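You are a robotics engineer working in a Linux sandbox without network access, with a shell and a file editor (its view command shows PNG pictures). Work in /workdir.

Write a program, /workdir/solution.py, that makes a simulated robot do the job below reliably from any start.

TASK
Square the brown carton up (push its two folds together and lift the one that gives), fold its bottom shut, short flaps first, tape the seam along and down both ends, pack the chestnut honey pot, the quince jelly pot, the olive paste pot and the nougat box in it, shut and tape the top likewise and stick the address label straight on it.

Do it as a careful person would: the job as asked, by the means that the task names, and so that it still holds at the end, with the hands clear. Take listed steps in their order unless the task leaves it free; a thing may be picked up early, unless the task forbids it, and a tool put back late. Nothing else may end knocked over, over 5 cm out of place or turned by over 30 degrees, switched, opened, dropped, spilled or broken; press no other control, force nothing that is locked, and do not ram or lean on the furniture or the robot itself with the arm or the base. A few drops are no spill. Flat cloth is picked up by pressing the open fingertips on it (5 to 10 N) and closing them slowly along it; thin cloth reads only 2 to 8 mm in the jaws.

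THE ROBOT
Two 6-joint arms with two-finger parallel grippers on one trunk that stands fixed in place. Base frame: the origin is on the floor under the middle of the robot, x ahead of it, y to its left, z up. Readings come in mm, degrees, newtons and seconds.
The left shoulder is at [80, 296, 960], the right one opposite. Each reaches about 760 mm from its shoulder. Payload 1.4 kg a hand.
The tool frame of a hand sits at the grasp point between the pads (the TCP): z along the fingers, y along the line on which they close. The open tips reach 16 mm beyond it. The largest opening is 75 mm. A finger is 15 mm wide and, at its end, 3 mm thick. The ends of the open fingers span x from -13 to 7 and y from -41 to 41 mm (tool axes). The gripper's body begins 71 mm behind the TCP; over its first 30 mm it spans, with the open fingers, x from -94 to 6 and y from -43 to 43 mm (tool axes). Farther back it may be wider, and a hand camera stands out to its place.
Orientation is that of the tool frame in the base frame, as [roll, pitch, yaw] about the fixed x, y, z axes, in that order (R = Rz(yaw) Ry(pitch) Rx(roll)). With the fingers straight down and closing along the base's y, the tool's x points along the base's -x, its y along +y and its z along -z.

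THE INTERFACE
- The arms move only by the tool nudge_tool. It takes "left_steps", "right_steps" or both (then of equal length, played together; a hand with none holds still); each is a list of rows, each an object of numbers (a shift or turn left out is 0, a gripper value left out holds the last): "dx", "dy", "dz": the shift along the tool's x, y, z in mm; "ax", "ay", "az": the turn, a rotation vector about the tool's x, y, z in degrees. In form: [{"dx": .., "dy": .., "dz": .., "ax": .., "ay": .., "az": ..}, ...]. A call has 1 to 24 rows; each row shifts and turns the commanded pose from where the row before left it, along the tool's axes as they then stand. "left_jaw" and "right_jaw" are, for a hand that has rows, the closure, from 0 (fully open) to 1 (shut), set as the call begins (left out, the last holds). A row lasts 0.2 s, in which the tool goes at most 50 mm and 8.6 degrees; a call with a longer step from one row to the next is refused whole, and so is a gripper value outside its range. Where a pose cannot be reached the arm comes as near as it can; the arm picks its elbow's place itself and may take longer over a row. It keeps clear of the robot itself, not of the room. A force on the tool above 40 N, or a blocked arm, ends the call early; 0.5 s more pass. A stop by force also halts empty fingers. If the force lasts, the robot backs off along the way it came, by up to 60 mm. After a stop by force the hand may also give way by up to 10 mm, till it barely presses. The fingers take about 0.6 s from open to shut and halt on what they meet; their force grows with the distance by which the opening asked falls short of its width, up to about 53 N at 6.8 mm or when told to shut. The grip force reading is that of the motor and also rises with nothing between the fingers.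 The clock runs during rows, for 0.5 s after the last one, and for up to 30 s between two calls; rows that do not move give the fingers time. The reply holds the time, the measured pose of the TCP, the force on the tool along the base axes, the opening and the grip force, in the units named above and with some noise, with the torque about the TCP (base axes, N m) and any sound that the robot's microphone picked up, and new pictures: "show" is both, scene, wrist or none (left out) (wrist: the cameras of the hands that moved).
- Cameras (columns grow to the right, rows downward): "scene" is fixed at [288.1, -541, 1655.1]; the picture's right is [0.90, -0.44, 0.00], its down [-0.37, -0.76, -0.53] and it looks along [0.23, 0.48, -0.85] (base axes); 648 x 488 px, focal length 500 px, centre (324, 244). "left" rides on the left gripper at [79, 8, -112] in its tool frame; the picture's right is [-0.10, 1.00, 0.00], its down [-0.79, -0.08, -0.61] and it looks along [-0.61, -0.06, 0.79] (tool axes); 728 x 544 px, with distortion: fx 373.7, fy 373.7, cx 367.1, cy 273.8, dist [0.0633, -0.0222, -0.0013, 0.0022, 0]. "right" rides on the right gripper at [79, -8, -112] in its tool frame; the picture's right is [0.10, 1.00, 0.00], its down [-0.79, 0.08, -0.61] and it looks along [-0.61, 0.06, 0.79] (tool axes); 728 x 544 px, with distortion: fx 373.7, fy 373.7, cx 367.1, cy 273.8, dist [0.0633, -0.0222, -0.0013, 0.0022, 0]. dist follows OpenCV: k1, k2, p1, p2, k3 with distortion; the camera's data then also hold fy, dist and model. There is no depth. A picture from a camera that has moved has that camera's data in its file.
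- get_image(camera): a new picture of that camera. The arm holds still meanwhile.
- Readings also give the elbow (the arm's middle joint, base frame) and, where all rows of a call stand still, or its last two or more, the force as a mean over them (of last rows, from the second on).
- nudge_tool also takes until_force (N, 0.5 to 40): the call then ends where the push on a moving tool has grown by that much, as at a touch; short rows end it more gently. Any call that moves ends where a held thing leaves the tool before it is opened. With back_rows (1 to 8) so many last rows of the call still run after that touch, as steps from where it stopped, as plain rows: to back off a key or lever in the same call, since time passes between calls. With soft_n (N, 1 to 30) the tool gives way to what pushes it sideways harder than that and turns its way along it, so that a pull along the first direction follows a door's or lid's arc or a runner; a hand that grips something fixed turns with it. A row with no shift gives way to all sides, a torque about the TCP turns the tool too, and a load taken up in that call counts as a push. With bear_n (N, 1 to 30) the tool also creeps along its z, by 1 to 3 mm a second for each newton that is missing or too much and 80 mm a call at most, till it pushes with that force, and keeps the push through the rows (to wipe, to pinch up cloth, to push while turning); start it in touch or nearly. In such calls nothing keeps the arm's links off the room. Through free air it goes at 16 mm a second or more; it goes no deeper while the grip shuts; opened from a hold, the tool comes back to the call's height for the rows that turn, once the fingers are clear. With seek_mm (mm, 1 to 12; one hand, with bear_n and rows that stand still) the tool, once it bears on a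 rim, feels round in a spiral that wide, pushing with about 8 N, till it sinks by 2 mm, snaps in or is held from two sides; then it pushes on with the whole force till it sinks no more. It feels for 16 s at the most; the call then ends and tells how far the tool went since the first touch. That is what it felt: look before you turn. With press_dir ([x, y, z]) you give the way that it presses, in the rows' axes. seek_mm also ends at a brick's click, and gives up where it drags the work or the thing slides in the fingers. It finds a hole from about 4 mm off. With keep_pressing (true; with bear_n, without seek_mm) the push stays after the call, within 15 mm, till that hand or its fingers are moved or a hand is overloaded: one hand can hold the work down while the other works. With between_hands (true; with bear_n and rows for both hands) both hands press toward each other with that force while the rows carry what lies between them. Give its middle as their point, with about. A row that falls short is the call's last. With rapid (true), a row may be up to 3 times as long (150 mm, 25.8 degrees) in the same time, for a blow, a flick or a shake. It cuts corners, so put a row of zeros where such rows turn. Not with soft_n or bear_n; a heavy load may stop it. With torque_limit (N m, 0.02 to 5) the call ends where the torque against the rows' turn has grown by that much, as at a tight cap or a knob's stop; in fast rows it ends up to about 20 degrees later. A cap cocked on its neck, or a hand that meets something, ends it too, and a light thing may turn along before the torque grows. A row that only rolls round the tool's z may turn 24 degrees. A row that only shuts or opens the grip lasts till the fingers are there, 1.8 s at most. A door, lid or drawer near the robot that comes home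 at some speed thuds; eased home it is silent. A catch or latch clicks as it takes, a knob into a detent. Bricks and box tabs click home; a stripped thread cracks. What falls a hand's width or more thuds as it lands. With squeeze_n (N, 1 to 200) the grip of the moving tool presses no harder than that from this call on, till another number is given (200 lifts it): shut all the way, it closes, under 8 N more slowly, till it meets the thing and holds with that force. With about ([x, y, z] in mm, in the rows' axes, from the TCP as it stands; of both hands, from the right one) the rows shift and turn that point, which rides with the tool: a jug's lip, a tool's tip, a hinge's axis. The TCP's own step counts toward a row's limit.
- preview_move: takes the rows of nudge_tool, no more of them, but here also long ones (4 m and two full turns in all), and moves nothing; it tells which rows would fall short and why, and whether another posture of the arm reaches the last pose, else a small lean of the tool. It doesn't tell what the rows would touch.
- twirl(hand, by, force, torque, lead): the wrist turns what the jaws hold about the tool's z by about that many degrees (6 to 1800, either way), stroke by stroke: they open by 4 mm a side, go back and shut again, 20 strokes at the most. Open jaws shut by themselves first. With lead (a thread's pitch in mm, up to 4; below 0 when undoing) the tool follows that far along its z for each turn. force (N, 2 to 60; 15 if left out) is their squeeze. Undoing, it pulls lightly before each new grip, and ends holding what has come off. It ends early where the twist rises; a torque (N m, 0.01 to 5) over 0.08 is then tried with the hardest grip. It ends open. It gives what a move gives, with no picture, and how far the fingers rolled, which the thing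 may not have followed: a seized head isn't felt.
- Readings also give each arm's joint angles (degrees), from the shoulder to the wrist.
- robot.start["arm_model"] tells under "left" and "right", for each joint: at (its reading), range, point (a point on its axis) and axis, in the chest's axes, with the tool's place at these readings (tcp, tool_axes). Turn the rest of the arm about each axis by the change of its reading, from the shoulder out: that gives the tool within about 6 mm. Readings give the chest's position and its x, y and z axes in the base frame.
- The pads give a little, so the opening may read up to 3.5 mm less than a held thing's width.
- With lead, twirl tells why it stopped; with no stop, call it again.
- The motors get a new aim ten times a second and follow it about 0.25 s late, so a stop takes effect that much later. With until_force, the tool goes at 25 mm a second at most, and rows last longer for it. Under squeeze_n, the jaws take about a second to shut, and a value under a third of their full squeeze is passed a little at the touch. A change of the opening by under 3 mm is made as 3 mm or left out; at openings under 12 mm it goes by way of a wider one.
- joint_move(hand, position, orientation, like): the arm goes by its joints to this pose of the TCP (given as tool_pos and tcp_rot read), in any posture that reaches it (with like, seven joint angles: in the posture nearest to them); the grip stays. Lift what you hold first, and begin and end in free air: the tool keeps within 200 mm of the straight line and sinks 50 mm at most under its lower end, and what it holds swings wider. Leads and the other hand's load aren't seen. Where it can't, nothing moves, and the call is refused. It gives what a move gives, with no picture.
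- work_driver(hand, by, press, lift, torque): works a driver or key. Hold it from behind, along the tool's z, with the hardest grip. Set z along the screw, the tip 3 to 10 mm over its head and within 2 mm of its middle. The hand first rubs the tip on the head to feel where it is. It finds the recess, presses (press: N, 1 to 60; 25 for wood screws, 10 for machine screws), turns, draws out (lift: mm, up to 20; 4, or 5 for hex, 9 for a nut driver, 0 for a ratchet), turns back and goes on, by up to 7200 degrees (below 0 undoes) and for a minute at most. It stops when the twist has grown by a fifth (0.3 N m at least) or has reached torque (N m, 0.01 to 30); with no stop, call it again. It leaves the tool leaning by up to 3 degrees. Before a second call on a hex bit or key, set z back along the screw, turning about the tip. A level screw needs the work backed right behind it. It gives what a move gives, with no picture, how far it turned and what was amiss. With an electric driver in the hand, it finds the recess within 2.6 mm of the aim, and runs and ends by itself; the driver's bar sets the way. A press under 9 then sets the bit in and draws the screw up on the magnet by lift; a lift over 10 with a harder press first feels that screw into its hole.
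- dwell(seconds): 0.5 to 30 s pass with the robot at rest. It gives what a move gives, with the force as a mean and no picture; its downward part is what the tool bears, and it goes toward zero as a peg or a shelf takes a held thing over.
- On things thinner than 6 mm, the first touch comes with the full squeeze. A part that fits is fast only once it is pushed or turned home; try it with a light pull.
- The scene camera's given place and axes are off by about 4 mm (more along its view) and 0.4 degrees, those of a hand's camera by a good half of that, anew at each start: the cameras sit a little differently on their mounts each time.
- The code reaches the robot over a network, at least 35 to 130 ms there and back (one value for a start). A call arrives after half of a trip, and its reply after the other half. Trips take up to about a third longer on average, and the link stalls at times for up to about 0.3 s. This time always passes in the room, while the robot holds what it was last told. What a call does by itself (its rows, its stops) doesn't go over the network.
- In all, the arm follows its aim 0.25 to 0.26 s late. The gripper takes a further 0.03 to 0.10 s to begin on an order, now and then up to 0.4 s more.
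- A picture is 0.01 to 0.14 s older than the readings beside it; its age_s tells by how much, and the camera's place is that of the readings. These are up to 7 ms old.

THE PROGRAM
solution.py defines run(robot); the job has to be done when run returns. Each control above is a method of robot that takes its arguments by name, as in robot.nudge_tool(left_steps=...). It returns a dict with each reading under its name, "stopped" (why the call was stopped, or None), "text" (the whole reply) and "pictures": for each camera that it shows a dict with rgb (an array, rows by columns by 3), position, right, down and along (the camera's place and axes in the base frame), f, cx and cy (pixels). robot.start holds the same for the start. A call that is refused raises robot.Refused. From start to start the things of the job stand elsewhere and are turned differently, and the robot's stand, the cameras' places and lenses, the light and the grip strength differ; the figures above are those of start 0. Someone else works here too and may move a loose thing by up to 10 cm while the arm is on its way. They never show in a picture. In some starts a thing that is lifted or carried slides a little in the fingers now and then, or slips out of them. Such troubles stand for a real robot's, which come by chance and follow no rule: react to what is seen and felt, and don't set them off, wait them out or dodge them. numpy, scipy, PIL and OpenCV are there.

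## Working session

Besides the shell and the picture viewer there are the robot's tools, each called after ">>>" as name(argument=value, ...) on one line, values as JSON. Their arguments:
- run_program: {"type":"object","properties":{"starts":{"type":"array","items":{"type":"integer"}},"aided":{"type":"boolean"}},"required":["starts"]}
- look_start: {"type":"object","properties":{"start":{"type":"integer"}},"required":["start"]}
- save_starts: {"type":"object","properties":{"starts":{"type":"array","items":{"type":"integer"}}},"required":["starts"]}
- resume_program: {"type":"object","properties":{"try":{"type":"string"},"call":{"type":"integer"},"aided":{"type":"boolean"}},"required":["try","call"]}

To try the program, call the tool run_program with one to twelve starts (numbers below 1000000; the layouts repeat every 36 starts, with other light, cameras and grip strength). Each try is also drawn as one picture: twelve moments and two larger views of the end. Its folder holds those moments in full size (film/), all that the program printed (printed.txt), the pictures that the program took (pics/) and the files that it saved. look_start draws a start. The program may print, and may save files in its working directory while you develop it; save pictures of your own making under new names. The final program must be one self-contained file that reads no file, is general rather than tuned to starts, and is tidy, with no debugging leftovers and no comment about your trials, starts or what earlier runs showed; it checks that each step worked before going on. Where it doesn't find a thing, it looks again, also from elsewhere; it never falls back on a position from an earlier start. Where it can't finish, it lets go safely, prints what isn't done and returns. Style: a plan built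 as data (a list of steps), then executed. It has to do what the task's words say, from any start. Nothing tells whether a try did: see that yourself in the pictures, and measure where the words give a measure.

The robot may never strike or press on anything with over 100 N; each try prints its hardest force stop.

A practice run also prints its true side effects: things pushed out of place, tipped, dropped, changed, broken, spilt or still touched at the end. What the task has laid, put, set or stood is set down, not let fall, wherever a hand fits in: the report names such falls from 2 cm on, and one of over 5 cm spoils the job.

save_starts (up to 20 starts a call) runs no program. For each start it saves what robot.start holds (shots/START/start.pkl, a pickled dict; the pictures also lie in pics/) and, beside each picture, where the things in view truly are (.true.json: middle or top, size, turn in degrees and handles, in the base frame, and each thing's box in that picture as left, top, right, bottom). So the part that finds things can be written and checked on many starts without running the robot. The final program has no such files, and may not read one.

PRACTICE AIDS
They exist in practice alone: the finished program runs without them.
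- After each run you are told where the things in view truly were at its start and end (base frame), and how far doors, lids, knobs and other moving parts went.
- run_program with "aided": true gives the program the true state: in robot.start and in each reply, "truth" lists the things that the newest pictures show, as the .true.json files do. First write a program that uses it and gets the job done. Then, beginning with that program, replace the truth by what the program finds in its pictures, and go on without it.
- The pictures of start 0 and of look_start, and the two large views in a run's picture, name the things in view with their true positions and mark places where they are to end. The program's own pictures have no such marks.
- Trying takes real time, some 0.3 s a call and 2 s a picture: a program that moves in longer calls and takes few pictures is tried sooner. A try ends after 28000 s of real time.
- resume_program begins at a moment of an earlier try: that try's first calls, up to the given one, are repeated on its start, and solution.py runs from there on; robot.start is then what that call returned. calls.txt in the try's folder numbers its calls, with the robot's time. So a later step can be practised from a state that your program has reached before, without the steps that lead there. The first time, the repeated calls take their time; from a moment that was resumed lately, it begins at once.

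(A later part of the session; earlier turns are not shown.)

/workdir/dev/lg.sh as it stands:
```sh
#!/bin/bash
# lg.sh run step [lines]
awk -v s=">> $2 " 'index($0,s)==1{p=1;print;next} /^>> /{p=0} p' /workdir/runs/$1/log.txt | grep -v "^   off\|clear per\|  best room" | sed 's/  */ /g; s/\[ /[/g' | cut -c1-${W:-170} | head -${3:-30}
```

```bash
cd /workdir; grep -B8 "STOP#679" runs/084_start3/log.txt | grep "off" | cut -c1-100; grep "locked. #671" runs/084_start3/log.txt | cut -c40-260;  for s in 3 5 13 10; do grep -h "^inside\|tape seen\|label seen\|^off\|^[0-9]* [0-9]* [0-9]* " runs/084_start$s/log.txt | sed 's/  */ /g'| cut -c1-150; done; dev/lg.sh 084_start30 9 14
```

```text
   off 0 [-1.1  3.7 -0.6] [ 1.  -0.7  1.4]
   off 0 [-1.2  2.8  0.2] [-2.2  1.3 -1.3]
   off 1 [ 2.3 -0.1  1.5] [-3.4  1.5  0.1]
   off 2 [-9.3  4.1 -1. ] [ 3.8 -1.8 -0.3]
   off 3 [-1.5  0.1  2.6] [ 1.8 -0.1  4.1]
   off 4 [ -8.6   9.9 -13.2] [-3.1  6.5 22.1]
144,772] y123 t90 !chestnut hon[461,-152,760] y136 t0 !quince jelly[404,-122,759] y18 t6 lw90 !nougat box[350,-48,762] y-53 t0 !olive paste [411,-69,759] y-90 t7 bT-6 fT5 lT-8 rT-6
 [end] #58 bB0 fB0 rB-0 C[395,-130,722] y-90 t0 bT0 rT-0
 [end] #79 bB0 fB0 lB0 rB-0 C[478,-121,722] y-99 t0 bT0 rT-0
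 l tip [-140.6 -121.5 9.1] miss [0. 0.8 0.5] F [-2.9 6.6 1.8]
 l tip [-136.7 -121.5 1. ] miss [1.1 0.8 0.6] F [-5.3 7.4 5.4]
 l tip [-127.5 -118.7 3.2] miss [-1.6 -2.1 0.3] F [-5.6 1. -0.8]
 l tip [-124.7 -119.6 23.8] miss [-3.5 -1.1 -8.9] F [-3.9 -3.4 -5.8]
 l tip [-119. -118.9 38.8] miss [-5.2 -1.8 -7.5] F [-6.8 -1.2 -6.5]
 l tip [-107.4 -119.4 57.7] miss [-7.8 -1.3 -8.9] F [-5.7 1.3 -3.1]
 l tip [ -85.2 -119.7 74.1] miss [-16. -1. -9.4] F [-7.5 7.2 -2.7]
 l tip [-139.6 -124.7 45.1] miss [-5. 3.9 4.5] F [ 3.3 -5.6 -0.8]
 [pinned] #111 bB-29 fB-0 lB0 rB1 C[481,-121,722] y-99 t0 lw2 bT0 fT0 lT0
 l p[ 345.6 -175.5 727.4] lag[-21.7 7.8 -36. ] [-0.1 9.3 -0.3] F[-4.1 -0.3 24.4] w0.0 q[ 70 78 44 40 120 -34]
 r p[ 402.8 -287.5 908.1] lag[2. 0.3 1.1] [ 0.4 -0.4 -0.5] F[-2.9 0.6 -0.6] w0.0 q[-14 15 110 56 71 97]
 r tip [ -89.9 -277. 14.8] miss [-3.5 -3.6 -5.3] F [ 0.4 -1.6 6. ]
 r tip [ -88.3 -270.3 6.4] miss [-5. -4.2 -4.9] F [ 1.3 -7.6 13.6]
 r tip [ -88.1 -262. 8.3] miss [-5.3 -8.6 -6.8] F [ 1.2 -5.9 7.2]
 r tip [ -90.1 -260. 19. ] miss [-3.2 -9.7 -0.9] F [ 4.2 -5.9 -2.6]
 r tip [ -93.5 -254.8 46.3] miss [ 0.2 -9.6 -1.1] F [ 5.2 -7.4 -1.7]
 r tip [-101.7 -237.8 84. ] miss [ 8.5 -11.8 -3.7] F [ 1.6 -4.8 -3. ]
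 r tip [-100.3 -213.6 116.4] miss [ 7.3 -11.1 -4.2] F [-1.8 -2.2 0.1]
 r tip [-100.6 -185.8 137.7] miss [ 7.8 -6.8 -1.5] F [-3.5 -2.8 2.1]
 r tip [ -96.3 -153.3 149.6] miss [ 3.7 -2.1 0.9] F [-1.9 -2. -1.1]
 r tip [ -90.2 -112. 153.2] miss [-2.3 -3.8 1.2] F [ 0.7 -3.7 -1. ]
 r tip [-89.3 -60.9 151.2] miss [-3.4 -7.5 -4.2] F [ 3.1 -2.1 3.6]
 [raised] #126 bB-16 fB-0 lB-0 rB-14 C[482,-121,722] y-100 t0 lw99 bT0 fT0 rT0
 l p[ 346.8 -176.1 728.7] lag[-22.8 8.4 -37.3] [-0.1 10. 0.1] F[-5.2 2.2 23.3] w0.0 q[ 70 78 45 39 120 -34]
 r p[ 381.6 -166.3 892.5] lag[ 4.6 0.4 -1.7] [-0.4 -1.9 0.1] F[ 2.7 -2.5 3.6] w30.2 q[ 0 29 107 45 38 14]
 #137 fit [ 478.6 -119. -9.5] o43 B[ 0 0 -23 0] T[ 0 0 -1 1] q0.93/79
 [end] #138 bB-24 fB-0 lB-0 rB-1 C[483,-121,722] y-99 t0 lw44 bT0 rT0
 grasp [-0.1 -0.7 -1.5 -0. 0.3 -0.2] 2.9
 #154 fit [ 448.1 -155.1 -142.5] o55 B[ 0 0 -6 0] T[0 0 2 1] q0.91/77
 [end] #155 bB-16 fB0 lB-0 rB-1 C[509,-113,851] y128 t90 lw56 bT2 lT0
 grasp [-1.5 0.1 -0.6 -0. 0.1 -0.3] 2.8
 [past] #166 bB-17 lB-0 rB-1 C[473,-86,857] y100 t93 lw130 bT2 fT1 rT0
 #176 fit [ 425.5 -131.2 -141.8] o84 B[ 1 2 -5 -2] T[2 0 1 0] q0.72/117
 [end] #177 bB-17 fB0 lB0 rB-1 C[492,-82,851] y127 t90 lw84 bT1 rT0
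 grasp [ 0.7 -0.2 0.7 -0.1 0.3 -0.3] 2.9
 #195 fit [ 444.4 -113.9 -137. ] o80 B[ 1 2 -5 28] T[2 0 1 1] q0.89/126
 [end] #196 bB-17 fB0 lB0 rB28 C[506,-61,851] y133 t90 lw80 bT1 rT0
 grasp [-0.8 -0.6 -0.5 0. -0.1 0.2] 2.8
 #208 fit [ 406.1 -133.7 -148.1] o90 B[ 0 30 -4 28] T[2 0 1 2] q0.90/53
 [locked] #209 bB-17 fB-0 lB31 rB28 C[490,-87,852] y126 t90 lw86 bT0 lT0
 off 0 [-4.3 3. -8.7] [ 0.4 0. -1.1]
 off 0 [-4.2 2.9 -8.6] [ 1.2 -1.4 -0.4]
 off 1 [ 2.2 -2.4 3.8] [-0.2 0.5 1.9]
 off 2 [1.1 2.1 3. ] [-3.7 3.3 0.5]
 off 3 [-0.9 1.3 3.3] [-3.4 3.9 3.2]
 off 4 [0.4 3.4 4.3] [-3.5 4.2 3.1]
 off 5 [0.2 3.1 4.5] [-1.3 1.1 4.3]
 off 6 [-3.6 0.6 0.6] [-5. 5. 12.9]
 off 7 [-4.4 -0.9 1.8] [-1. -0.1 3.9]
 off 7 [ 3.7 -4.2 8.8] [-0.3 0. 2.5]
 #227 fit [ 413.7 -127. -144.5] o88 B[ 1 28 -4 101] T[ 2 -1 1 1] q0.76/114
 [shortL] #228 bB-21 fB-0 lB27 rB113 C[485,-83,851] y126 t90 lw87 fT1 rT0
 off 0 [-4.3 -3.2 -0.5] [-3.4 -0.2 -2.7]
 off 0 [-4.7 -2.5 -1.4] [-0.2 0.6 -1.4]
 off 1 [ 1.5 -1.4 -1.1] [ 3.9 -1.1 1.7]
 off 2 [ 6. -8.7 0.3] [-2. -1.5 2.2]
 off 3 [ 5.3 -8.2 4.4] [-2.2 -0.6 1.1]
 off 4 [ 3.1 -5.5 7.1] [-2. -0.8 2.3]
 off 5 [ 0.8 -2.5 7.2] [-2. -0.9 2.1]
 off 6 [-1.1 0.5 7. ] [-3.3 -2.5 2. ]
 off 6 [-1. 0.4 7.4] [2.6 1. 3. ]
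 [shorts] #240 bB-21 fB-0 lB102 rB94 C[477,-74,851] y124 t90 lw90 bT2 rT0
 grasp [-0.7 -1.4 0.8 0.4 -0. -0.4] 2.9
 #258 fit [ 407.6 -122. -145.6] o89 B[46 86 -4 83] T[ 1 -1 0 1] q0.78/114
 [end] #259 bB-21 fB37 lB88 rB84 C[480,-73,851] y125 t90 lw88 bT-1 rT0
 grasp [-0.8 1.2 -3. 0.1 0.4 -0. ] 0.0
 #274 fit [ 407.5 -122.5 -143. ] o89 B[50 85 -2 83] T[1 1 0 0] q0.77/130
 grasp [0.1 0.9 0.3 0.1 0. 0.5] 1.0
 #291 fit [ 405.9 -126.4 -142. ] o89 B[ 53 85 -20 84] T[0 1 1 0] q0.85/167
 grasp [ 1.7 0.4 0.1 -0.2 -0. 0. ] 2.9
 #309 fit [ 398.4 -134.4 -144. ] o89 B[53 85 38 84] T[1 1 1 0] q0.87/107
 [long] #310 bB38 fB31 lB86 rB87 C[465,-84,851] y126 t90 lw89 bT1 rT0
 off 0 [2.8 0.2 2.9] [-2.8 -6.3 -3.3] [-6.8 3.5 -1.7] [-1.3 -0.7 -1.1]
 off 0 [1. 0.6 1.2] [-0.7 -4.1 -0.6] [ 1.7 -1.6 1.4] [ 3.2 -0.3 1.3]
 off 1 [ 0.3 4.3 -2.2] [-5.2 -2.7 -3. ] [ 5.1 -2.4 2.8] [-0.4 0. 1.6]
 off 2 [2. 2. 6.2] [-2.2 1.4 1.1] [-2.8 1. 3. ] [ 1.4 -0.6 2.4]
 off 3 [1.9 1.6 7.5] [-3.4 -0.1 2.2] [-3.3 2.6 3.5] [ 2.5 -0.2 4.3]
 off 4 [1.2 1.3 6.8] [-3.3 -0.6 2.3] [-3.8 2.6 4.4] [ 0. -0.2 5.8]
 off 5 [0.1 0.6 5.2] [-3.4 -1.1 2.7] [-3.6 2.5 6. ] [3.5 1.2 4.2]
 off 5 [0.1 0.5 5.5] [-3.2 -1.2 3.7] [ 2.7 -2.8 11.4] [4. 1.7 4.7]
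 #327 fit [ 401.2 -131.2 -144. ] o90 B[49 85 50 84] T[1 1 1 0] q0.98/64
 [end] #328 bB52 fB52 lB87 rB87 C[469,-82,851] y126 t90 lw90 bT1 lT0
 grasp [ 0.9 1.4 0.6 -0.1 -0.2 -0.2] 21.8
 grasp [-0.2 -0.6 -0.2 -0.6 0.4 -0.1] 21.8
 [gun] #354 bB52 lB87 C[469,-82,851] y126 t90 lw90 !red tape gun[401,-500,796] y31 t3 bT1 lT0
 [held] #360 bB90 fB90 lB90 rB90 bT1 fT1 rT0
 l p[345.1 -52.3 907.6] lag[-17.1 23.8 -23.8] [6.2 4.9 0.8] F[-3.7 4.2 23.5] w43.3 q[50 22 99 26 87 -4]
 r p[ 364.1 -537. 799.8] lag[ 6. 1.8 12.3] [ 0.8 -2.2 -0.3] F[-0.3 0.1 -6.7] w21.8 q[-50 32 110 36 78 100]
0 0 0 0 1 1 2 2 3 3 3 3 3 3 3 4 4 5 5 5 6 7 8 9 10 11 12 12 12 12 12 12 12 12 12 12 12 12 #408 heard: snap
 #424 fit [ 415.4 -140.2 -138.1] o90 B[90 90 90 90] T[1 0 0 1] q0.89/92
tape seen [9.2 9.2 8.5 0.5]
 [end] #431 bB90 fB90 lB90 rB90 C[481,-85,851] y131 t90 lw90 !red tape gun[407,-499,749] y30 t0 bT0 lT0
 #458 fit [ 432.6 -99. -153.2] o90 B[90 90 88 90] T[ 0 -1 -6 2] q0.92/143
 #479 fit [ 422.6 -123. -148.7] o90 B[90 90 88 90] T[ 2 -2 -7 2] q0.94/77
 #500 fit [ 376.9 -54.7 -148.4] o90 B[89 90 88 90] T[ 3 -1 -6 2] q0.95/141
 [end] #501 bB90 fB90 lB90 rB90 C[310,-100,772] y122 t90 bT-6 fT6 rT1
 grasp [-0.4 -0.8 0.2 -0.4 0.2 -0.3] 2.9
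 grasp [ 0.3 -0.2 0.4 -0.3 0.2 0.2] 2.8
 #525 fit [ 381.9 -59.7 -148.1] o90 B[89 90 88 90] T[ 3 -22 -6 -22] q0.94/97
 [end] #527 fB90 lB90 C[315,-105,772] y122 t90 lw90 bT-6 fT6 lT-22 rT-22
 grasp [ 2. 1.3 -0.1 0.6 -0.1 -0.2] 51.2
off [ 1.5 -0.1 0.1 -0.2 -0.1 -0.1] [-3.9 5. 0.2]
 [end] #547 bB90 lB90 rB90 C[315,-105,772] y122 t90 !chestnut hon[438,-115,760] y135 t0 lw90 bT-6 fT6 lT-22 rT-22
 grasp [-0.7 -1.1 -0.4 -0.3 -0. 0.1] 51.0
off [ 1.8 -2.7 -0.7 -0.3 -0.3 -0.1] [-5. 5.7 -1.4]
 [end] #567 bB90 lB90 rB90 C[315,-105,772] y122 t90 !quince jelly[382,-84,759] y16 t6 lw90 bT-6 fT5 lT-22 rT-22
 grasp [-0.2 1.8 -0.8 0.3 -0.3 0.2] 51.4
off [ 5.2 -8.5 -4.3 -1.9 -0.8 -0.1] [-4.3 6.9 2.3]
 [end] #586 bB90 lB90 rB90 C[315,-105,772] y122 t90 lw90 !olive paste [388,-31,760] y-90 t6 bT-6 fT5 lT-22 rT-22
 grasp [-1.1 0.8 -0.8 -0.3 0.2 -0. ] 38.8
off [-1.3 1.1 -0.4 0.6 0.5 -0.3] [-0.1 0.1 1.2]
 [end] #605 bB90 lB90 rB90 C[315,-105,772] y122 t90 lw90 !nougat box[329,-10,762] y-54 t0 bT-6 fT5 lT-22 rT-22
inside [9.2 8.3 9.2 5.9]
 [end] #609 fB90 lB90 C[315,-105,772] y122 t90 lw90 bT-6 fT5 lT-22 rT-22
 grasp [-2.3 1.1 0.4 0.3 0.3 0.1] 2.9
 grasp [ 0.5 -0.3 -0.2 0. 0.1 0.2] 2.8
 #634 fit [ 414.6 -118.2 -147.6] o90 B[89 90 88 90] T[ 3 -7 -5 -7] q0.94/87
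 [end] #635 fB90 lB90 rB90 C[350,-163,772] y122 t90 !chestnut hon[473,-173,760] y135 t0 !quince jelly[417,-142,759] y17 t6 lw90 !nougat box[364,-68,76
 grasp [-0.6 -0.6 -0.8 -0. 0.3 -0.2] 2.9
 #655 fit [ 434.2 -149.7 -149.3] o90 B[88 90 88 90] T[ 3 -6 -6 30] q0.86/158
 [end] #656 bB90 fB90 rB90 C[367,-193,772] y121 t90 !chestnut hon[490,-205,760] y133 t0 !quince jelly[434,-173,759] y15 t6 lw90 !nougat box[384,-97,76
 grasp [-0.1 0.5 0.2 -0.2 0.4 0.4] 2.9
 #670 fit [ 403.3 -100.3 -146.6] o90 B[88 90 88 90] T[ 4 33 -5 30] q0.81/64
 [locked] #671 bB90 fB90 lB90 C[337,-144,772] y123 t90 !chestnut hon[461,-152,760] y136 t0 !quince jelly[404,-122,759] y18 t6 lw90 !nougat box[350,-48
 off 0 [-1.1 3.7 -0.6] [ 1. -0.7 1.4]
 off 0 [-1.2 2.8 0.2] [-2.2 1.3 -1.3]
 off 1 [ 2.3 -0.1 1.5] [-3.4 1.5 0.1]
 off 2 [-9.3 4.1 -1. ] [ 3.8 -1.8 -0.3]
 off 3 [-1.5 0.1 2.6] [ 1.8 -0.1 4.1]
 off 4 [ -8.6 9.9 -13.2] [-3.1 6.5 22.1]
 #703 fit [ 403.3 -100.3 -146.6] o90 B[88 90 88 90] T[ 4 33 -5 30] q0.06/37
 #722 fit [ 403.3 -100.3 -146.6] o90 B[88 90 88 90] T[ 4 33 -5 30] q0.08/44
 [fail] #727 bB90 fB90 lB90 C[203,-329,842] y65 t90 lw90 bT-6 fT5 lT-89 rT-6
 [end] #58 bB0 rB-0 C[368,-72,722] y-85 t0 bT0 rT-0
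 grasp [-1. -1. -0.2 0. -0. 0.2] 51.2
off [-1.2 -0.1 -0.6 -0. 0.2 -0.2] [ 0.3 -0.2 3.4]
 [end] #95 bB0 fB0 lB0 rB0 C[496,-72,722] y-115 t0 !chestnut hon[424,434,753] y-83 t0 lw2 bT0 rT-0
 l tip [-141.3 -121.7 8.9] miss [0.9 0.7 0.8] F [-3.4 2.6 2.6]
 l tip [-138.5 -120.9 -0.1] miss [ 3.1 -0.1 1.8] F [-5.6 2.1 6.2]
 l tip [-127.3 -122.1 4.2] miss [-1.6 1.1 -0.5] F [-7.9 2.2 2.2]
 l tip [-124.6 -122.2 21.6] miss [-3.5 1.2 -6.6] F [-7. -1.3 -3.9]
 l tip [-121. -120.5 35.8] miss [-3.1 -0.5 -4.4] F [-9. -1.6 -3.9]
 l tip [-115.9 -117.5 49.6] miss [ 0.9 -3.5 -0.6] F [-10.1 -0.6 -4.7]
 l tip [-101.1 -117.1 65.8] miss [ 0. -3.9 -1. ] F [-7.2 -2.1 -3.2]
 l tip [-139.6 -124.9 47.3] miss [-4.9 3.9 2.4] F [ 2.5 -2.5 -2.3]
 [pinned] #127 bB-11 fB-0 lB0 rB-0 C[511,-75,722] y-115 t0 lw2 bT0 fT1 rT0
 l p[348.2 -98.3 729.4] lag[-22.8 16.1 -29.8] [ 2.6 8.5 -1.3] F[-8. 3.6 25.7] w0.0 q[ 65 54 99 -2 111 -57]
 r p[ 392.1 -147.8 911.6] lag[ 0.3 -2. 0.2] [-0.8 0.2 0.5] F[-4.2 -2.1 1.1] w0.0 q[ 38 35 81 75 105 -48]
 r tip [ -91.4 -277.9 11.9] miss [-1.1 -2.7 -1.9] F [-0. -0.4 1.7]
 r tip [ -93. -276. 2.9] miss [ 0.5 1.4 -1. ] F [ 2.1 -6. 8.7]
 r tip [ -90.9 -260.6 7.9] miss [ -1.6 -10. -5.9] F [ 0. -2.9 -0.3]
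 r tip [ -91.9 -258. 24.1] miss [ -0.7 -11.7 -5.5] F [ 4.2 -7.9 -1.9]
 r tip [ -93.6 -251.9 50.1] miss [ 1.1 -12.6 -4.4] F [ 3.1 -4.1 -4.4]
 r tip [ -94.5 -234.2 87.8] miss [ 2.1 -15.3 -7.1] F [-1.1 -2.3 -2.5]
 r tip [ -94.4 -211.5 115.7] miss [ 2.1 -13.2 -3.2] F [-1.1 -1.7 -3.8]
 r tip [ -93.1 -183.2 132.9] miss [ 0.9 -9.5 3.4] F [ 0.8 -2.5 -2.5]
 r tip [ -91.6 -145.9 151.2] miss [-0.6 -9.5 -0.6] F [-0.2 -3.4 0.5]
 r tip [ -93.1 -102.9 160.3] miss [ 1. -12.9 -5.8] F [-3.4 -2.8 5.3]
 r tip [-93. -50.9 154.6] miss [ 0.8 -17.6 -7.5] F [-3.3 -1. 6.8]
 [raised] #142 bB-12 fB1 lB0 rB2 C[512,-75,722] y-115 t1 lw104 bT0 rT0
 l p[348.9 -98.4 729.6] lag[-23.5 16.2 -30. ] [ 2.6 8.7 -1.2] F[-7.4 3.3 23.3] w0.0 q[ 65 54 99 -2 111 -57]
 r p[401.6 -93.8 894.4] lag[ 4.5 -5.5 -12.4] [-3.5 -0.4 -1.4] F[-3.4 0.5 6.8] w29.6 q[ 9 25 119 13 36 57]
 #152 fit [505. -79.6 -24.9] o50 B[ 0 0 -11 -1] T[ 0 1 2 -1] q0.96/109
 [end] #153 bB-12 fB-0 lB0 rB-2 C[512,-75,722] y-115 t0 lw49 bT0 rT0
 grasp [-0.3 0.2 0.3 -0.1 0.1 -0.1] 2.9
 #170 fit [ 449.6 -147.1 -142.1] o62 B[-1 0 -9 -1] T[ 0 0 2 -1] q0.98/89
 [end] #171 bB-9 fB0 lB0 rB-1 C[512,-104,851] y128 t90 lw62 bT1 lT-1
 grasp [-1.8 -0.2 0.1 0.3 0. -0.5] 2.9
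 [past] #182 bB-9 lB-0 rB-1 C[480,-55,857] y99 t93 lw131 bT1 fT1 rT0
 #189 fit [ 425.1 -122.5 -147.8] o89 B[ 0 2 -8 -1] T[ 0 0 2 -2] q0.97/110
 [end] #190 bB-9 fB0 lB0 rB-1 C[498,-77,851] y122 t90 lw89 bT1 lT-1
 grasp [-0.7 -0.5 -0.2 0.2 0.2 -0.2] 2.9
 #205 fit [ 431.7 -119. -141.6] o84 B[-1 2 -8 30] T[ 0 0 1 -2] q0.95/118
 [end] #206 bB-9 fB0 lB0 rB27 C[500,-66,851] y128 t90 lw84 bT1 lT-1
 grasp [-1.7 0.4 -1. 0.3 0.3 0.5] 2.9
 #219 fit [ 414.2 -130.1 -143.3] o85 B[-1 30 -7 26] T[ 1 -1 1 0] q0.98/93
 [locked] #220 bB-9 fB-2 lB30 rB27 C[486,-80,852] y127 t90 lw85 bT0 fT1 lT-1
 off 0 [-3.8 3.1 -6.3] [ 2.2 -3.1 0.4]
 off 0 [-4.3 2.8 -6.2] [ 0.5 -1.2 -0.5]
 off 1 [ 1.7 -1.8 2.8] [-0.1 -0.3 1.9]
 off 2 [1.3 2. 1.1] [-3.4 3.8 1.1]
 off 3 [0.1 3.4 1.4] [-5.8 4.8 2. ]
 off 4 [-0.8 2.8 1. ] [-4.3 3. 4.3]
 off 5 [-2.7 1.8 1.2] [-4.1 2.3 5.8]
 off 6 [-6.1 0.2 -0.6] [-2.5 3.1 7.5]
 off 7 [-6. -0.5 -2.7] [ 0.8 -0.4 6.6]
 off 7 [-4. 0.2 -2.5] [ 3.4 -2.1 4.3]
 #236 fit [ 409.1 -123.9 -144.9] o87 B[ -2 29 -11 101] T[ 0 -2 0 0] q0.92/139
 [shortL] #237 bB-11 fB-1 lB27 rB107 C[478,-76,851] y125 t90 lw88 bT0 fT1 rT0
 off 0 [-4. -3.4 -0.3] [0.4 0.5 0.5]
 off 0 [-4. -3.5 -2.3] [ 1. -0.1 0.1]
 off 1 [ 2.3 -0.2 -2.3] [ 0.3 -0.3 0.9]
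 off 2 [ 8.5 -6.7 2.6] [-0.7 -2.9 0.2]
 off 3 [ 7.5 -5.1 4.2] [-0.9 -2.4 3. ]
 off 4 [ 5.1 -3.2 6.2] [-1.4 -2. 2.8]
 off 5 [ 2.4 -1. 6.1] [-1.7 -2.4 4.9]
 off 6 [-0.1 0.8 6.5] [-3. -2.1 2. ]
 off 6 [-0.9 1.5 6.7] [2.2 0.7 4.8]
 [shorts] #249 bB-11 fB-1 lB102 rB90 C[471,-64,851] y124 t90 lw90 bT-0 rT0
 grasp [ 0. 0.9 -1.8 0.2 0.1 -0.5] 2.9
 #267 fit [ 398.8 -108.9 -144.3] o90 B[ 37 86 -13 85] T[ 0 -3 1 0] q0.88/148
 [end] #268 bB-12 fB36 lB85 rB86 C[469,-57,851] y126 t90 lw90 bT-1 rT0
 grasp [-1.1 0.1 -0.2 0.2 0.1 0.2] 2.9
 #284 fit [ 391.1 -112.7 -145. ] o90 B[35 86 38 85] T[ 1 -2 1 0] q0.94/161
 [long] #285 bB37 fB35 lB86 rB86 C[462,-64,851] y125 t90 lw90 bT0 rT0
 off 0 [ 0.4 -2.3 3.7] [-4.2 -1.6 -1.3] [-4.8 3. -2.8] [0.4 0.2 1.6]
 off 0 [ 0.7 -4.1 6.5] [-4.1 -2.4 -0.3] [ 5.1 -3.4 1.9] [-2.9 -0.4 -1.4]
 off 1 [-3. 2.3 -2.8] [ 2.9 -1.1 0.8] [ 3.9 -3.2 1.8] [-0.9 -0.9 1.2]
 off 2 [7.2 7. 2.9] [2.2 2.1 4.6] [2.1 1.4 3. ] [-1.5 -0.5 2.1]
 off 3 [6.3 6. 2.9] [2.7 2.8 3. ] [-0.1 2.9 3.4] [-1.1 -0.3 3.8]
 off 4 [3.7 3.7 4.5] [1.2 1.3 2. ] [-3.1 2.3 3.3] [-2.6 -0.5 5.2]
 off 5 [-0.6 1. 5.7] [0.1 0.4 3.1] [-3.8 2.4 4.6] [-1.7 -0.5 5. ]
 off 5 [-0.2 0.9 6. ] [-0.6 -0.5 3.2] [-2.7 1.5 5.9] [-4.4 -1.2 2.8]
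 #302 fit [ 393.8 -110.2 -144. ] o90 B[51 86 50 85] T[ 1 -2 -1 1] q0.98/114
 [end] #303 bB52 fB52 lB87 rB87 C[462,-60,851] y126 t90 lw90 bT-0 lT-1
 grasp [ 0. 0.3 -0.3 0.3 -0.3 -0.6] 21.8
 grasp [-0.5 -0.5 0.4 0. -0. -0.2] 21.8
 [gun] #327 bB52 lB87 C[462,-60,851] y126 t90 lw90 !red tape gun[457,-490,794] y35 t3 bT-0 lT-1
 [held] #333 bB90 fB90 lB90 rB90 C[462,-60,851] y126 t90 bT0 fT1 rT0
 l p[337.2 -31.6 907.9] lag[-17.2 25.5 -24.7] [6.5 5.3 0.7] F[-2.5 3.1 22.7] w44.5 q[ 48 17 106 24 86 -5]
 r p[ 420.1 -532.8 798.8] lag[7.6 0.7 7.7] [ 1.1 -2.1 0. ] F[ 2.4 -3.2 -5.8] w21.8 q[-44 38 100 40 78 102]
0 0 0 0 0 1 2 2 3 3 3 3 3 4 4 4 5 6 7 8 9 10 11 12 13 14 15 15 15 15 15 16 16 17 18 18 18 18 #381 heard: snap
 #403 fit [ 393.8 -110.2 -144. ] o90 B[90 90 90 90] T[ 1 -2 -1 1] q0.70/251
 #410 fit [ 392.7 -114.9 -143.4] o90 B[83 88 81 87] T[ 1 -3 0 1] q0.87/160
 grasp [-1.2 -1.8 -0.3 -0.3 0.1 -0. ] 21.8
 [gun] #423 bB90 lB90 C[465,-63,851] y127 t90 lw90 !red tape gun[460,-494,794] y33 t3 bT0 lT-1
 [held] #429 bB90 fB90 lB90 rB90 C[465,-63,851] y127 t90 lw90 bT0 rT0
< truncated lines 237-456 >
...]
 off 1 [-0.3 1.7 0.5] [-0.7 1.2 0. ]
 off 2 [2.9 2.1 1. ] [3.1 0.6 0.1]
 off 3 [2.6 1.4 1.3] [ 2.3 -1.3 1.4]
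 off 4 [ 1.1 -0.2 2.5] [ 0.1 -0.4 3.7]
 off 5 [ 1. -1.6 3.5] [-0.1 -0.1 3.5]
 off 6 [-2.2 -2.3 7.4] [-0.3 0.2 4.5]
 off 7 [-0.9 -3.5 9.4] [-0.2 0.6 3.7]
 off 7 [-0.7 -2.8 9. ] [-0.4 0.5 3.3]
 #679 fit [ 419.5 -118. -147.3] o89 B[82 90 90 90] T[ 1 31 -1 101] q0.93/130
 [shortL] #680 bB90 fB90 lB90 C[346,-160,772] y123 t90 lw89 bT-1 fT1 lT27 rT107
 off 0 [-4.3 -3.1 -2.8] [ 3.6 0.3 -0.8]
 off 0 [-4.6 -2.3 -2.5] [0.6 0.2 0.8]
 off 1 [ 1.6 -1.7 -1. ] [-1.1 -0.2 1.2]
 off 2 [ 1.8 -3.7 2.3] [ 4.7 -1.9 -0.4]
 off 3 [-0.4 -1.6 3.3] [ 0.2 -3.8 2.9]
 off 4 [-0.8 -1. 2.7] [ 1.9 -2.1 2.5]
 off 5 [-1.2 -0.3 2.9] [-2.7 -3.3 2. ]
 off 6 [-1.5 1. 1.1] [-2.3 -1.7 3.3]
 off 6 [-1.9 0.6 1.1] [-2.7 -2.4 2.2]
 [shorts] #692 bB90 fB90 lB90 rB90 C[346,-160,772] y123 t90 lw89 bT-1 fT1 lT95 rT96
 grasp [-2. -0.2 -1.6 0.2 0.1 -0. ] 2.9
 #710 fit [ 419. -117.4 -147.5] o89 B[81 90 90 90] T[ 1 86 31 86] q0.89/126
 [end] #711 bB90 fB90 lB90 C[346,-157,772] y123 t90 !chestnut hon[475,-170,760] y136 t0 !quince jelly[414,-140,759] y-51 t8 lw89 !olive paste [418,-86
 grasp [ 0.5 0.9 0.4 0.3 -0.1 -0.4] 2.7
 #729 fit [ 416.7 -115.6 -148.4] o90 B[81 90 90 90] T[36 86 30 86] q0.90/208
 [long] #730 bB90 fB90 rB90 C[344,-154,772] y122 t90 lw90 bT30 fT36 lT86 rT86
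 off 0 [-1.7 0.1 4.2] [-5.4 -2.5 0.3] [-7.8 3.2 -1. ] [-0.5 0.6 1.5]
 off 0 [-1.7 -1.4 3.1] [-3.4 -2.3 0.8] [-7.4 2.6 -0.8] [ 2.6 -0.4 -0.5]
 off 1 [-3.8 -1.4 7.1] [ 1.8 -2. -1.7] [ 6.9 -1.9 0.5] [-0.5 -0.6 1.6]
 off 2 [8.1 3.9 3.9] [-1.8 2.2 3. ] [ 7.6 -0.3 0.1] [ 1.1 -0.9 0.1]
 off 3 [7.9 3.3 4.1] [-0.7 1.8 2.4] [ 6.5 -0.2 1.7] [ 1.9 -1. 1.4]
 off 4 [7.9 2.9 6.6] [0.1 1.3 2.4] [4.5 0. 3.5] [ 1.3 -1.4 2.8]
 off 5 [6.7 1.9 8.9] [0.1 0.7 2.9] [ 3.3 -1. 3.2] [ 1.7 -2.6 4. ]
 off 6 [5.2 0.6 4.9] [0.4 0.8 4.2] [-5.1 5.6 10. ] [ 0. -3.9 8.1]
 off 6 [2.4 0. 5.4] [0.5 0.5 4.4] [-3.9 3.3 13.8] [-0.6 -6.1 9. ]
 #748 fit [ 417.7 -115.3 -148.1] o90 B[80 90 90 90] T[50 86 52 86] q0.94/129
 [end] #749 fB90 lB90 rB90 C[345,-153,772] y122 t90 lw90 bT52 fT52 lT87 rT87
 grasp [-1.2 1.5 -0.8 -0.1 0.3 0.3] 21.8
 [gun] #761 C[345,-153,772] y122 t90 lw90 !red tape gun[435,-584,794] y33 t3
 [held] #767 fB90 lB90 rB90 C[345,-153,772] y122 t90 lw90 bT90 fT90 lT90 rT90
 l p[367.3 -33. 829.5] lag[-22.3 25.5 -27.1] [6.9 6.1 1.5] F[-2.1 5.3 24. ] w44.2 q[ 44 30 108 10 82 -11]
 r p[ 404.6 -628.2 798.9] lag[4.7 3.6 9.7] [ 1.1 -2.1 -0. ] F[ 2.1 -2.7 -6. ] w21.8 q[-55 52 75 53 78 93]
0 0 0 0 0 1 2 2 3 3 3 3 4 4 5 5 5 7s 7s 7s 8s 8s 10s 11s 12s 13s 13s 13s 13s 13s 14s 14s 15s 15s #811 right hand out of reach, approached as far as th
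 #833 fit [ 417.7 -115.3 -148.1] o90 B[80 90 90 90] T[90 90 90 90] q0.65/231
 #852 fit [ 417.7 -115.3 -148.1] o90 B[80 90 90 90] T[90 90 90 90] q0.22/146
 [fail] #857 fB90 C[346,-150,772] y124 t90 lw90 !red tape gun[220,-374,984] y152 t30 bT90 fT90 lT90 rT90
 [end] #58 bB0 fB0 rB-0 C[374,-22,722] y-91 t0 bT0 rT-0
 grasp [ 2.6 -1.4 -0.9 -0.3 -0.5 -0.3] 0.0
 grasp [ 0.1 1.3 -1.2 0.3 -0.2 0.4] 51.0
off [ 0.1 -1.4 -1.4 -0.2 -0. -0.1] [-3.4 -2.3 5.7]
 grasp [-0.3 0.6 -0.4 -0.2 0.4 -0.1] 51.3
off [-0.1 -0.3 0.6 -0. -0.1 -0. ] [-0.9 -0.4 -0.2]
 [end] #191 bB0 lB0 rB-0 C[433,-33,722] y-92 t0 !chestnut hon[373,502,753] y146 t0 !quince jelly[494,388,753] y4 t0 lw2 bT0 rT-0
 l tip [-138.9 -121.6 11.5] miss [-1.4 0.6 -1.9] F [0.3 3.8 1.4]
 l tip [-136.5 -120.4 0.7] miss [ 1.3 -0.6 0.9] F [-3.5 5.7 4.3]
 l tip [-124.6 -118.5 2.6] miss [-4.2 -2.5 1. ] F [-3.4 -6.4 -0.2]
 l tip [-121.2 -119.2 24.7] miss [-6.7 -1.8 -9.8] F [-2.7 -7.8 -6.1]
 l tip [-116. -119.4 39.9] miss [-7.9 -1.6 -8.5] F [-4.8 -2.3 -6.1]
 l tip [-105.1 -119.6 56.6] miss [-9.8 -1.4 -7.6] F [-4.7 -2.2 -4.6]
 l tip [ -86.5 -119.9 73.2] miss [-14.4 -1.1 -8.4] F [-4.2 -0.8 -3.5]
 l tip [-139.9 -125.3 48.2] miss [-4.3 4.3 1.4] F [ 2.1 -5.6 -1.4]
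 [pinned] #223 bB-26 fB-0 lB0 C[436,-32,722] y-92 t0 lw2 bT0 fT0 lT0
 l p[ 308.3 -103.7 731. ] lag[-18.7 8. -29. ] [-0.8 7.8 0.2] F[-5.1 0.3 26.8] w0.0 q[ 70 61 77 31 117 -25]
 r p[ 399.4 -204.9 908. ] lag[-1. 0.2 2.2] [ 0.8 0.2 -0.5] F[-4.3 -0.8 -0.2] w0.0 q[ 1 25 96 65 72 79]
 l tip [-152.6 -116.6 6.6] miss [12.3 -4.4 3. ] F [-10.1 2.6 5. ]
 l tip [-146.4 -114.3 0.3] miss [11.1 -6.7 1.3] F [-14.3 7.3 12. ]
 l tip [-122.4 -117.2 2.5] miss [-6.3 -3.8 1.1] F [-9.9 -2.3 2.2]
 l tip [-108.2 -118.8 34.2] miss [-19.8 -2.2 -19.3] F [-11.2 -0.6 3.7]
 l tip [ -80.7 -120.6 60.2] miss [-43.1 -0.3 -28.9] F [ 1.2 -2.1 -1.7]
 l tip [ -63.7 -124.1 91.9] miss [-51.2 3.1 -43. ] F [-1.8 2.9 -0.8]
 l tip [ -39.9 -115.4 111.4] miss [-61. -5.6 -46.6] F [-4.4 7.1 0.3]
 l tip [-102.4 -123.9 63.6] miss [-41.9 3. -14. ] F [-0.2 0.8 -0.7]
 l tip [-140.5 -122.9 9.4] miss [0.2 1.9 0.2] F [-1.4 5.6 1.5]
 l tip [-136.2 -120.7 0.9] miss [ 0.9 -0.3 0.7] F [-4.2 6.3 3.9]
 l tip [-117.4 -119.1 7.6] miss [-11.3 -1.9 -4. ] F [ 0.9 -2.8 1. ]
 l tip [-109.3 -119.1 27.7] miss [-18.6 -1.9 -12.7] F [-0.9 -0.4 -4.1]
 l tip [-104.5 -118.2 49. ] miss [-19.3 -2.8 -17.7] F [-0.7 -0.8 -2.8]
 l tip [ -93. -117.5 67.4] miss [-21.9 -3.5 -18.5] F [-0.2 -0.2 -1. ]
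 l tip [ -78.6 -118.1 82.6] miss [-22.3 -2.9 -17.9] F [-1.5 0.4 -1.7]
 l tip [-143.5 -130.2 48.5] miss [-0.8 9.2 1.2] F [-1.4 4. -0.1]
 [pinned] #274 bB-23 fB-0 lB0 rB0 C[450,-32,722] y-96 t0 lw2 bT0 fT1 lT-1
 l p[305.7 -97.5 731.4] lag[-19.4 5.6 -29.8] [-0.9 7.8 -0. ] F[-4.6 1.4 25.7] w0.0 q[ 70 59 80 29 116 -26]
 r p[ 414.7 -192.4 905.3] lag[-2.5 2.5 2.1] [ 0.3 0.7 -0.7] F[-2.8 1. -0.7] w0.0 q[ 6 42 71 81 76 51]
 r tip [ -94. -278.3 10.2] miss [ 0.8 -1.9 -0.7] F [ 0.3 -1.1 3.3]
 r tip [ -93. -273.7 2.7] miss [-0.1 -0.5 -1.2] F [-0.4 -3.3 7.6]
 r tip [ -92. -264.6 3.7] miss [-1.2 -5.7 -2.1] F [ 1.9 -10.2 2.9]
 r tip [ -92.5 -262.9 20.4] miss [-0.6 -6.5 -2.2] F [ 0.4 -8.5 -2.3]
 r tip [ -92.1 -257.2 48.6] miss [-1. -6.9 -3.4] F [ 1.7 -7.2 -1.9]
 r tip [ -95. -241.7 83. ] miss [ 1.8 -7.6 -2.6] F [ 0.2 -7.5 0.5]
 r tip [ -99. -211.8 118.8] miss [ 6. -12.9 -6.5] F [-2.6 -5. 4. ]
 r tip [ -97. -200.5 126.9] miss [4.4 7.7 9.3] F [ -0.2 -17.4 9.9]
 r tip [ -93.6 -157. 145.8] miss [1.3 1.3 4.7] F [-4.5 -0.7 -0.8]
 r tip [ -91.1 -114.9 158.7] miss [-1.1 -1.1 -4.2] F [ 1.4 -3.3 1.4]
 r tip [-93.4 -61.6 160.1] miss [ 1. -7. -13.] F [ 1.8 -0.1 5.9]
 [raised] #289 bB-21 fB-0 lB-0 rB0 C[450,-28,722] y-95 t0 lw97 bT0 fT1
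 l p[306.4 -96.7 731.3] lag[-20.1 4.9 -29.7] [-1.1 8.1 -0.1] F[-5.6 0.1 25.5] w0.0 q[ 70 59 80 29 117 -26]
 r p[351.6 -83.9 900.3] lag[ 4.7 -4.5 -12.8] [-4.2 -2.3 -1. ] F[ 1.8 -0.3 5.9] w29.6 q[ 11 28 115 27 28 33]
 #300 fit [449.5 -24.4 -5. ] o42 B[ 0 0 -22 1] T[ 0 -1 2 0] q0.98/80
 [end] #301 bB-22 fB-0 lB-0 rB1 C[450,-28,722] y-95 t0 lw42 bT0 rT0
 grasp [-0.2 -0.3 -1.3 0. 0.2 -0.2] 3.1
 #319 fit [ 396.1 -158.9 -142.6] o54 B[ 1 0 -9 1] T[0 0 1 0] q0.76/129
 [end] #320 bB-16 fB-0 lB-0 rB1 C[452,-123,851] y127 t90 lw54 bT0 rT0
 grasp [-0.9 0.3 0.7 0.3 0.1 -0.1] 2.7
 [past] #330 bB-16 lB1 rB1 C[429,-67,853] y97 t91 lw132 bT-0 fT1 rT0
 #338 fit [ 368.3 -127.6 -145.3] o87 B[ 0 1 -14 1] T[-1 0 2 1] q0.84/93
 [end] #339 bB-16 fB-0 lB-1 rB1 C[439,-83,851] y125 t90 lw87 bT-0 rT0
 grasp [-0.3 -1.3 1.1 -0.3 0. -0.2] 3.1
 #356 fit [ 382. -117.6 -143.4] o86 B[ 1 1 -16 28] T[1 0 1 0] q0.93/179
 [end] #357 bB-16 fB-0 lB-1 rB27 C[448,-74,851] y126 t90 lw86 bT1 rT0
 grasp [-0.9 -1.1 -0.4 -0.2 0.2 0.2] 2.7
 #373 fit [ 369. -131.8 -145.3] o87 B[ 0 30 -15 27] T[1 0 1 0] q0.94/126
 [locked] #374 bB-16 fB-0 lB30 rB27 C[437,-88,851] y125 t90 lw87 bT1 lT-0
 off 0 [-5.6 1.1 -4.2] [ 2.9 -3. 1.3]
 off 0 [-4. 1.3 -2.7] [ 2.2 -2.2 2.2]
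 off 1 [ 1. -0.7 1.7] [ 0.3 -0.2 1.8]
 off 2 [-0.1 1.6 1.3] [-2.5 3.2 -0.4]
 off 3 [0.3 1.4 1.5] [-1.6 0.7 4.9]
 off 4 [0.3 1.4 1.4] [-0.2 1.6 4.6]
 off 5 [-0.2 1.6 2.8] [-0.3 0.8 5.1]
 off 6 [-2.6 0.1 1.4] [-0.3 1.1 7. ]
 off 7 [-1.6 -0.3 1.7] [0.3 1. 6.3]
 off 7 [-1.2 -0.2 2.7] [ 1. -0.4 5.6]
 #391 fit [ 366.1 -130.4 -145.6] o88 B[ 1 29 -17 101] T[1 0 2 1] q0.88/86
 [shortL] #392 bB-18 fB-0 lB28 rB105 C[435,-87,851] y124 t90 lw88 fT1 rT0
 off 0 [-4.7 -2.9 -3.3] [2.3 0.2 1.7]
 off 0 [-4.3 -3. -3. ] [-0.2 0.8 -0.6]
 off 1 [ 4. -1.3 0.4] [ 2.5 -1.2 1.4]
 off 2 [ 4.3 -7.3 1.5] [ 0.3 -0.9 3.8]
 off 3 [ 2.1 -4.5 2.5] [-1.4 -2.4 1.2]
 off 4 [ 0.2 -2.9 3.2] [-2. -2.1 3. ]
 off 5 [-1.7 -0.9 3.7] [-1.5 -0.8 4.2]
 off 6 [-3. 1.6 3.1] [-1.8 -1.6 3.2]
 off 6 [-3.3 1.5 3.6] [-1.7 -1.4 2.5]
 [shorts] #404 bB-18 fB-0 lB98 rB91 C[433,-83,851] y124 t90 lw88 bT1 rT0
 grasp [-1. -0. -0.6 0.2 0.1 -0.1] 2.7
 #422 fit [ 363.7 -126. -145.4] o88 B[ 37 86 -18 83] T[1 0 1 0] q0.91/118
 [end] #423 bB-18 fB37 lB88 rB84 C[432,-79,851] y125 t90 lw88 rT0
 grasp [ 0.4 0.1 -0.4 0. 0. 0.1] 2.7
 #441 fit [ 352.1 -131.2 -147.4] o89 B[30 86 37 83] T[-1 0 1 0] q0.98/161
 [long] #442 bB37 fB30 lB86 rB86 C[422,-87,851] y123 t90 lw90 bT0
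 off 0 [-4.6 0.7 -4.7] [ 0.3 -1.5 -1.4] [ 2.8 -3.3 0.3] [1.4 0.5 1.4]
 off 0 [-4.2 0.5 -4.6] [ 0.5 -1.5 -2.3] [ 2. -1.7 0.2] [ 0.6 -0.6 1.8]
 off 1 [ 2.3 -1.7 2.8] [-0.4 -2.9 0.6] [-0.3 0.4 2. ] [ 0.3 -0.9 0.8]
 off 2 [14. 4. 8.1] [-1. 0.7 1.2] [-0.1 3.4 0.3] [ 0.2 -1.2 2.1]
 off 3 [12.6 3.1 10.5] [-1.5 1.3 1.1] [-2.7 3.6 2.3] [-0.1 -0.5 3.3]
 off 4 [ 7.1 4.6 10.7] [-1.4 1.1 0.9] [-3.4 3.8 3.5] [ 0.4 -0.4 4.8]
 off 5 [ 2.3 4.3 12.3] [-1.4 -0.2 1.4] [-4.1 3. 3.2] [1.2 0.1 4. ]
 off 6 [-2.4 6.9 6. ] [-1.4 0.4 1.4] [-2.5 2.4 7.7] [ 0.1 -0.9 6. ]
 off 6 [-1.4 5.4 6.1] [-1.4 0.3 1.6] [-1.9 1.2 6.9] [ 1.3 -0.5 4.3]
 #461 fit [ 351.8 -127.1 -147.5] o90 B[48 86 48 83] T[1 0 1 0] q0.95/76
 [end] #462 bB51 fB51 lB87 rB87 C[422,-86,851] y123 t90 lw90 bT-0 fT2 rT0
 grasp [ 0.4 1.8 -0.4 0.4 -0.1 -0.5] 21.8
 grasp [ 0.3 0.2 -0.3 -0.4 0.4 -0.1] 21.8
 [gun] #488 bB51 fB51 lB87 rB87 C[422,-86,851] y123 t90 lw90 !red tape gun[366,-423,797] y34 t3 bT-0 fT2 lT-0
 [held] #494 bB90 fB90 lB90 rB90 C[422,-86,851] y123 t90 bT0 fT2 rT0
 l p[301. -46.5 909.7] lag[-17.2 28.3 -26.1] [7. 4.7 0.8] F[-3.5 4.3 22.1] w42.8 q[ 54 15 108 23 87 -3]
 r p[ 335.2 -458.9 801.6] lag[4.2 2.6 6.9] [ 1.2 -1.9 -0.4] F[-1.2 0.1 -6.6] w21.8 q[-44 20 129 28 78 102]
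0 0 0 0 0 0 1 1 2 2 2 2 3 3 3 3 4 5 5 6 7 8 10 10 11 12 13 13 13 13 13 14 14 15 16 16 16 16 #542 heard: snap
 #558 fit [ 355.4 -131.3 -146.5] o90 B[90 90 90 90] T[1 0 0 0] q0.92/116
tape seen [2.5 9.2 9.2 9.2]
 [end] #565 bB90 fB90 lB90 rB90 C[425,-90,851] y123 t90 lw90 !red tape gun[375,-416,749] y33 t0 bT-0 lT-0
 #584 fit [ 369.6 -124.4 -151. ] o90 B[90 90 90 90] T[0 0 0 0] q0.97/73
 #603 fit [ 371.7 -54.3 -150.2] o89 B[90 90 90 90] T[1 0 0 1] q0.88/70
 [end] #604 bB90 fB90 lB90 rB90 C[300,-100,772] y120 t90 bT-0 fT1 lT-0 rT1
 grasp [ 0.4 1.1 -1. 0.5 -0.1 -0.1] 3.1
 grasp [-0.1 0.1 0.1 0.1 0.3 0.2] 2.7
 #629 fit [ 377.3 -61.6 -147.7] o89 B[89 90 90 90] T[ 0 -23 0 -22] q0.94/121
 [end] #631 fB90 lB90 C[307,-110,772] y122 t90 lw90 bT-0 fT1 lT-22 rT-22
 grasp [-1.1 0.7 -1.3 -0.1 0.4 0.8] 51.3
off [-1.6 0.1 -2.1 0.4 0.6 -0.1] [-4.3 5.7 1.7]
 [end] #651 bB90 lB90 rB90 C[307,-110,772] y122 t90 !chestnut hon[436,-121,760] y91 t0 lw90 bT-0 fT1 lT-22 rT-22
 grasp [-0.2 1.8 -0.4 0.1 0.3 0.4] 51.3
off [ 0.6 -1.8 -0.9 -0.4 -0.3 -0.2] [-5.2 6.7 -0.1]
 [end] #670 bB90 lB90 rB90 C[307,-110,772] y122 t90 !quince jelly[377,-91,759] y8 t7 lw90 bT-0 fT1 lT-22 rT-22
 grasp [-1. 0.1 -0.7 0.3 -0. -0.4] 51.3
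off [ 3.4 -5.5 -3.1 -1.4 -0.8 -0.2] [-4.7 7.3 0.4]
 [end] #690 bB90 lB90 rB90 C[307,-110,772] y122 t90 lw90 !olive paste [383,-40,759] y-156 t6 bT-0 fT1 lT-22 rT-22
 grasp [-1. 0.1 -0.8 -0.1 0.4 -0.1] 38.8
off [-3.9 5. -2.7 1.3 1.1 -0.1] [-2.2 3.1 9.9]
 [end] #709 bB90 lB90 rB90 C[307,-110,772] y122 t90 lw90 !nougat box[323,-16,762] y-51 t0 bT-0 fT1 lT-22 rT-21
inside [5.7 7.9 8.9 8.9]
 [end] #714 fB90 lB90 C[307,-110,772] y122 t90 lw90 fT1 lT-22 rT-21
 grasp [-0.3 0.9 0.6 0.1 0.1 0.4] 3.1
 grasp [-0.6 -0.4 -0.4 -0.2 0.2 0. ] 2.7
 #743 fit [ 367.4 -120.7 -147.8] o90 B[88 90 90 90] T[ 0 -3 1 -2] q0.89/197
 [end] #744 fB90 lB90 C[299,-169,772] y122 t90 !chestnut hon[428,-180,760] y90 t0 !quince jelly[370,-152,759] y7 t5 lw90 !nougat box[316,-74,762] y-52
 grasp [-0.3 0.3 0.8 0. 0.3 -0.1] 3.1
 #764 fit [ 371.6 -124.4 -148.5] o90 B[88 90 90 90] T[ 0 -2 1 29] q0.93/217
 [end] #765 fB90 lB90 C[302,-170,772] y122 t90 !chestnut hon[431,-183,760] y90 t0 !quince jelly[373,-154,759] y6 t5 lw90 !nougat box[319,-76,762] y-52
 grasp [-1.7 1.3 0.2 0.4 0.4 0.2] 2.7
 #780 fit [ 369.3 -122.4 -147.6] o90 B[88 90 90 90] T[ 1 30 0 29] q0.85/121
 [locked] #781 bB90 fB90 lB90 C[301,-169,772] y122 t90 !chestnut hon[430,-180,760] y91 t0 !quince jelly[372,-151,759] y7 t6 lw90 !olive paste [377,-98
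 off 0 [-3.7 8.3 -6.3] [ 1. -0.7 -1.1]
 off 0 [-4.2 7.4 -5.4] [ 1.3 -3. -0.1]
 off 1 [ 3.5 -0.4 1.5] [0.5 0. 2.2]
 off 2 [-0.9 -1.4 2. ] [-4.1 3.5 1.8]
 off 3 [-0.8 -1.6 2.3] [-1.9 1.5 4.4]
 off 4 [-1. -2.3 2.2] [-1.4 2.4 4.9]
 off 5 [-0.4 -2.1 4.1] [0. 1.7 5.4]
 off 6 [-0. -0.8 4.9] [-0.4 0.1 3.9]
 off 7 [ 0.8 -1.9 5.9] [-0.7 0.6 4.2]
 off 7 [ 0.9 -0.7 6.7] [-0.6 1.3 4.6]
 #797 fit [ 369.1 -121.5 -147.8] o90 B[88 90 90 90] T[ 1 30 1 101] q0.92/119
 [shortL] #798 bB90 fB90 lB90 rB90 C[301,-169,772] y122 t90 lw90 bT-0 fT1 lT27 rT105
 off 0 [-3.1 -3.1 2. ] [-2.1 0.7 0.7]
 off 0 [-1.6 -4.1 2. ] [-2.5 -0.7 -2. ]
 off 1 [ 0.2 -0.5 -1.4] [-1. -0.6 0.9]
 off 2 [ 3.2 -2.6 2.9] [ 4.6 -1.6 1. ]
 off 3 [ 1.8 -0.8 2.4] [ 5.1 -1.4 2.2]
 off 4 [0.3 2. 1.7] [ 4.2 -1.5 1.8]
 off 5 [0.6 1.8 0.8] [ 2.4 -0.8 3.3]
 off 6 [0.4 2.6 1.4] [ 0.5 -1.3 3.9]
 off 6 [0.4 2.1 2. ] [-1.5 -3.1 4. ]
 [shorts] #810 bB90 fB90 lB90 rB90 C[301,-169,772] y122 t90 lw90 bT-0 fT1 lT97 rT97
 grasp [ 0.5 0.2 1.1 0. 0.1 -0.3] 3.1
 #832 fit [ 369.5 -122.3 -147.8] o90 B[87 90 90 90] T[ 0 86 32 86] q0.92/232
 [end] #833 bB90 lB90 C[301,-169,772] y122 t90 lw90 bT32 fT0 lT85 rT85
 #840 fit [ 369.9 -121.6 -147.7] o90 B[85 90 89 90] T[ 0 85 32 84] q0.97/182
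 #849 fit [ 369.1 -121.6 -147.5] o90 B[81 90 88 89] T[ 1 85 32 84] q0.96/193
 [fail] #856 bB90 fB90 lB90 C[301,-169,772] y122 t90 lw90 bT32 fT0 lT85 rT85
>> 9 tape its bottom 770s
turn [-39.4 34.1 0. 0. 0. 40. ] 92.0
 grasp [-1.9 -0.1 0.6 -0.4 0. -0.1] 21.9
 grasp [-1.3 -1.8 -1.4 -0.5 0.2 -0.2] 21.8
 [gun] #381 bB52 fB52 lB87 C[521,-40,851] y119 t90 lw90 !red tape gun[572,-409,792] y57 t3 bT-1 fT2 lT-1
left [34.5 24.6 0.1] [406.3 -2.1 961.2] [27.5 -50.4 -81.9] [27.5 -50.4 -81.9]
 [held] #387 bB90 fB90 lB90 rB90 C[520,-41,851] y119 t90 fT1 rT-0
 l p[403.6 -1.9 905.5] lag[-16.1 23.7 -25.1] [6.1 5.5 1.8] F[-3.7 4.7 25.5] w44.0 q[37 25 96 28 75 -20]
 r p[558.8 -461.2 798. ] lag[4.4 2.1 9.6] [1.7 -1.4 -0.2] F[0.8 -0.6 -6.9] w21.8 q[-27 65 51 64 78 97]
0 0 0 0 0 1 2 2 3 3 3 3 4 4 4 5 5 5 5 5 STOP#410 stopped in row 3 (left hand): the force on the tool passed its limit at 45 N (the readings are from after the 
RETRY stopped in row 3 (left hand): the force on the tool passed its limit at 45 N (the readings are from after the stop); the commanded pose is now the measured one
 #417 fit [437.6 -64.7 -154.8] o90 B[89 90 90 90] T[-2 0 -3 1] q0.89/109
 #419 heard: snap
RETRY the tape gun is not to be seen
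```

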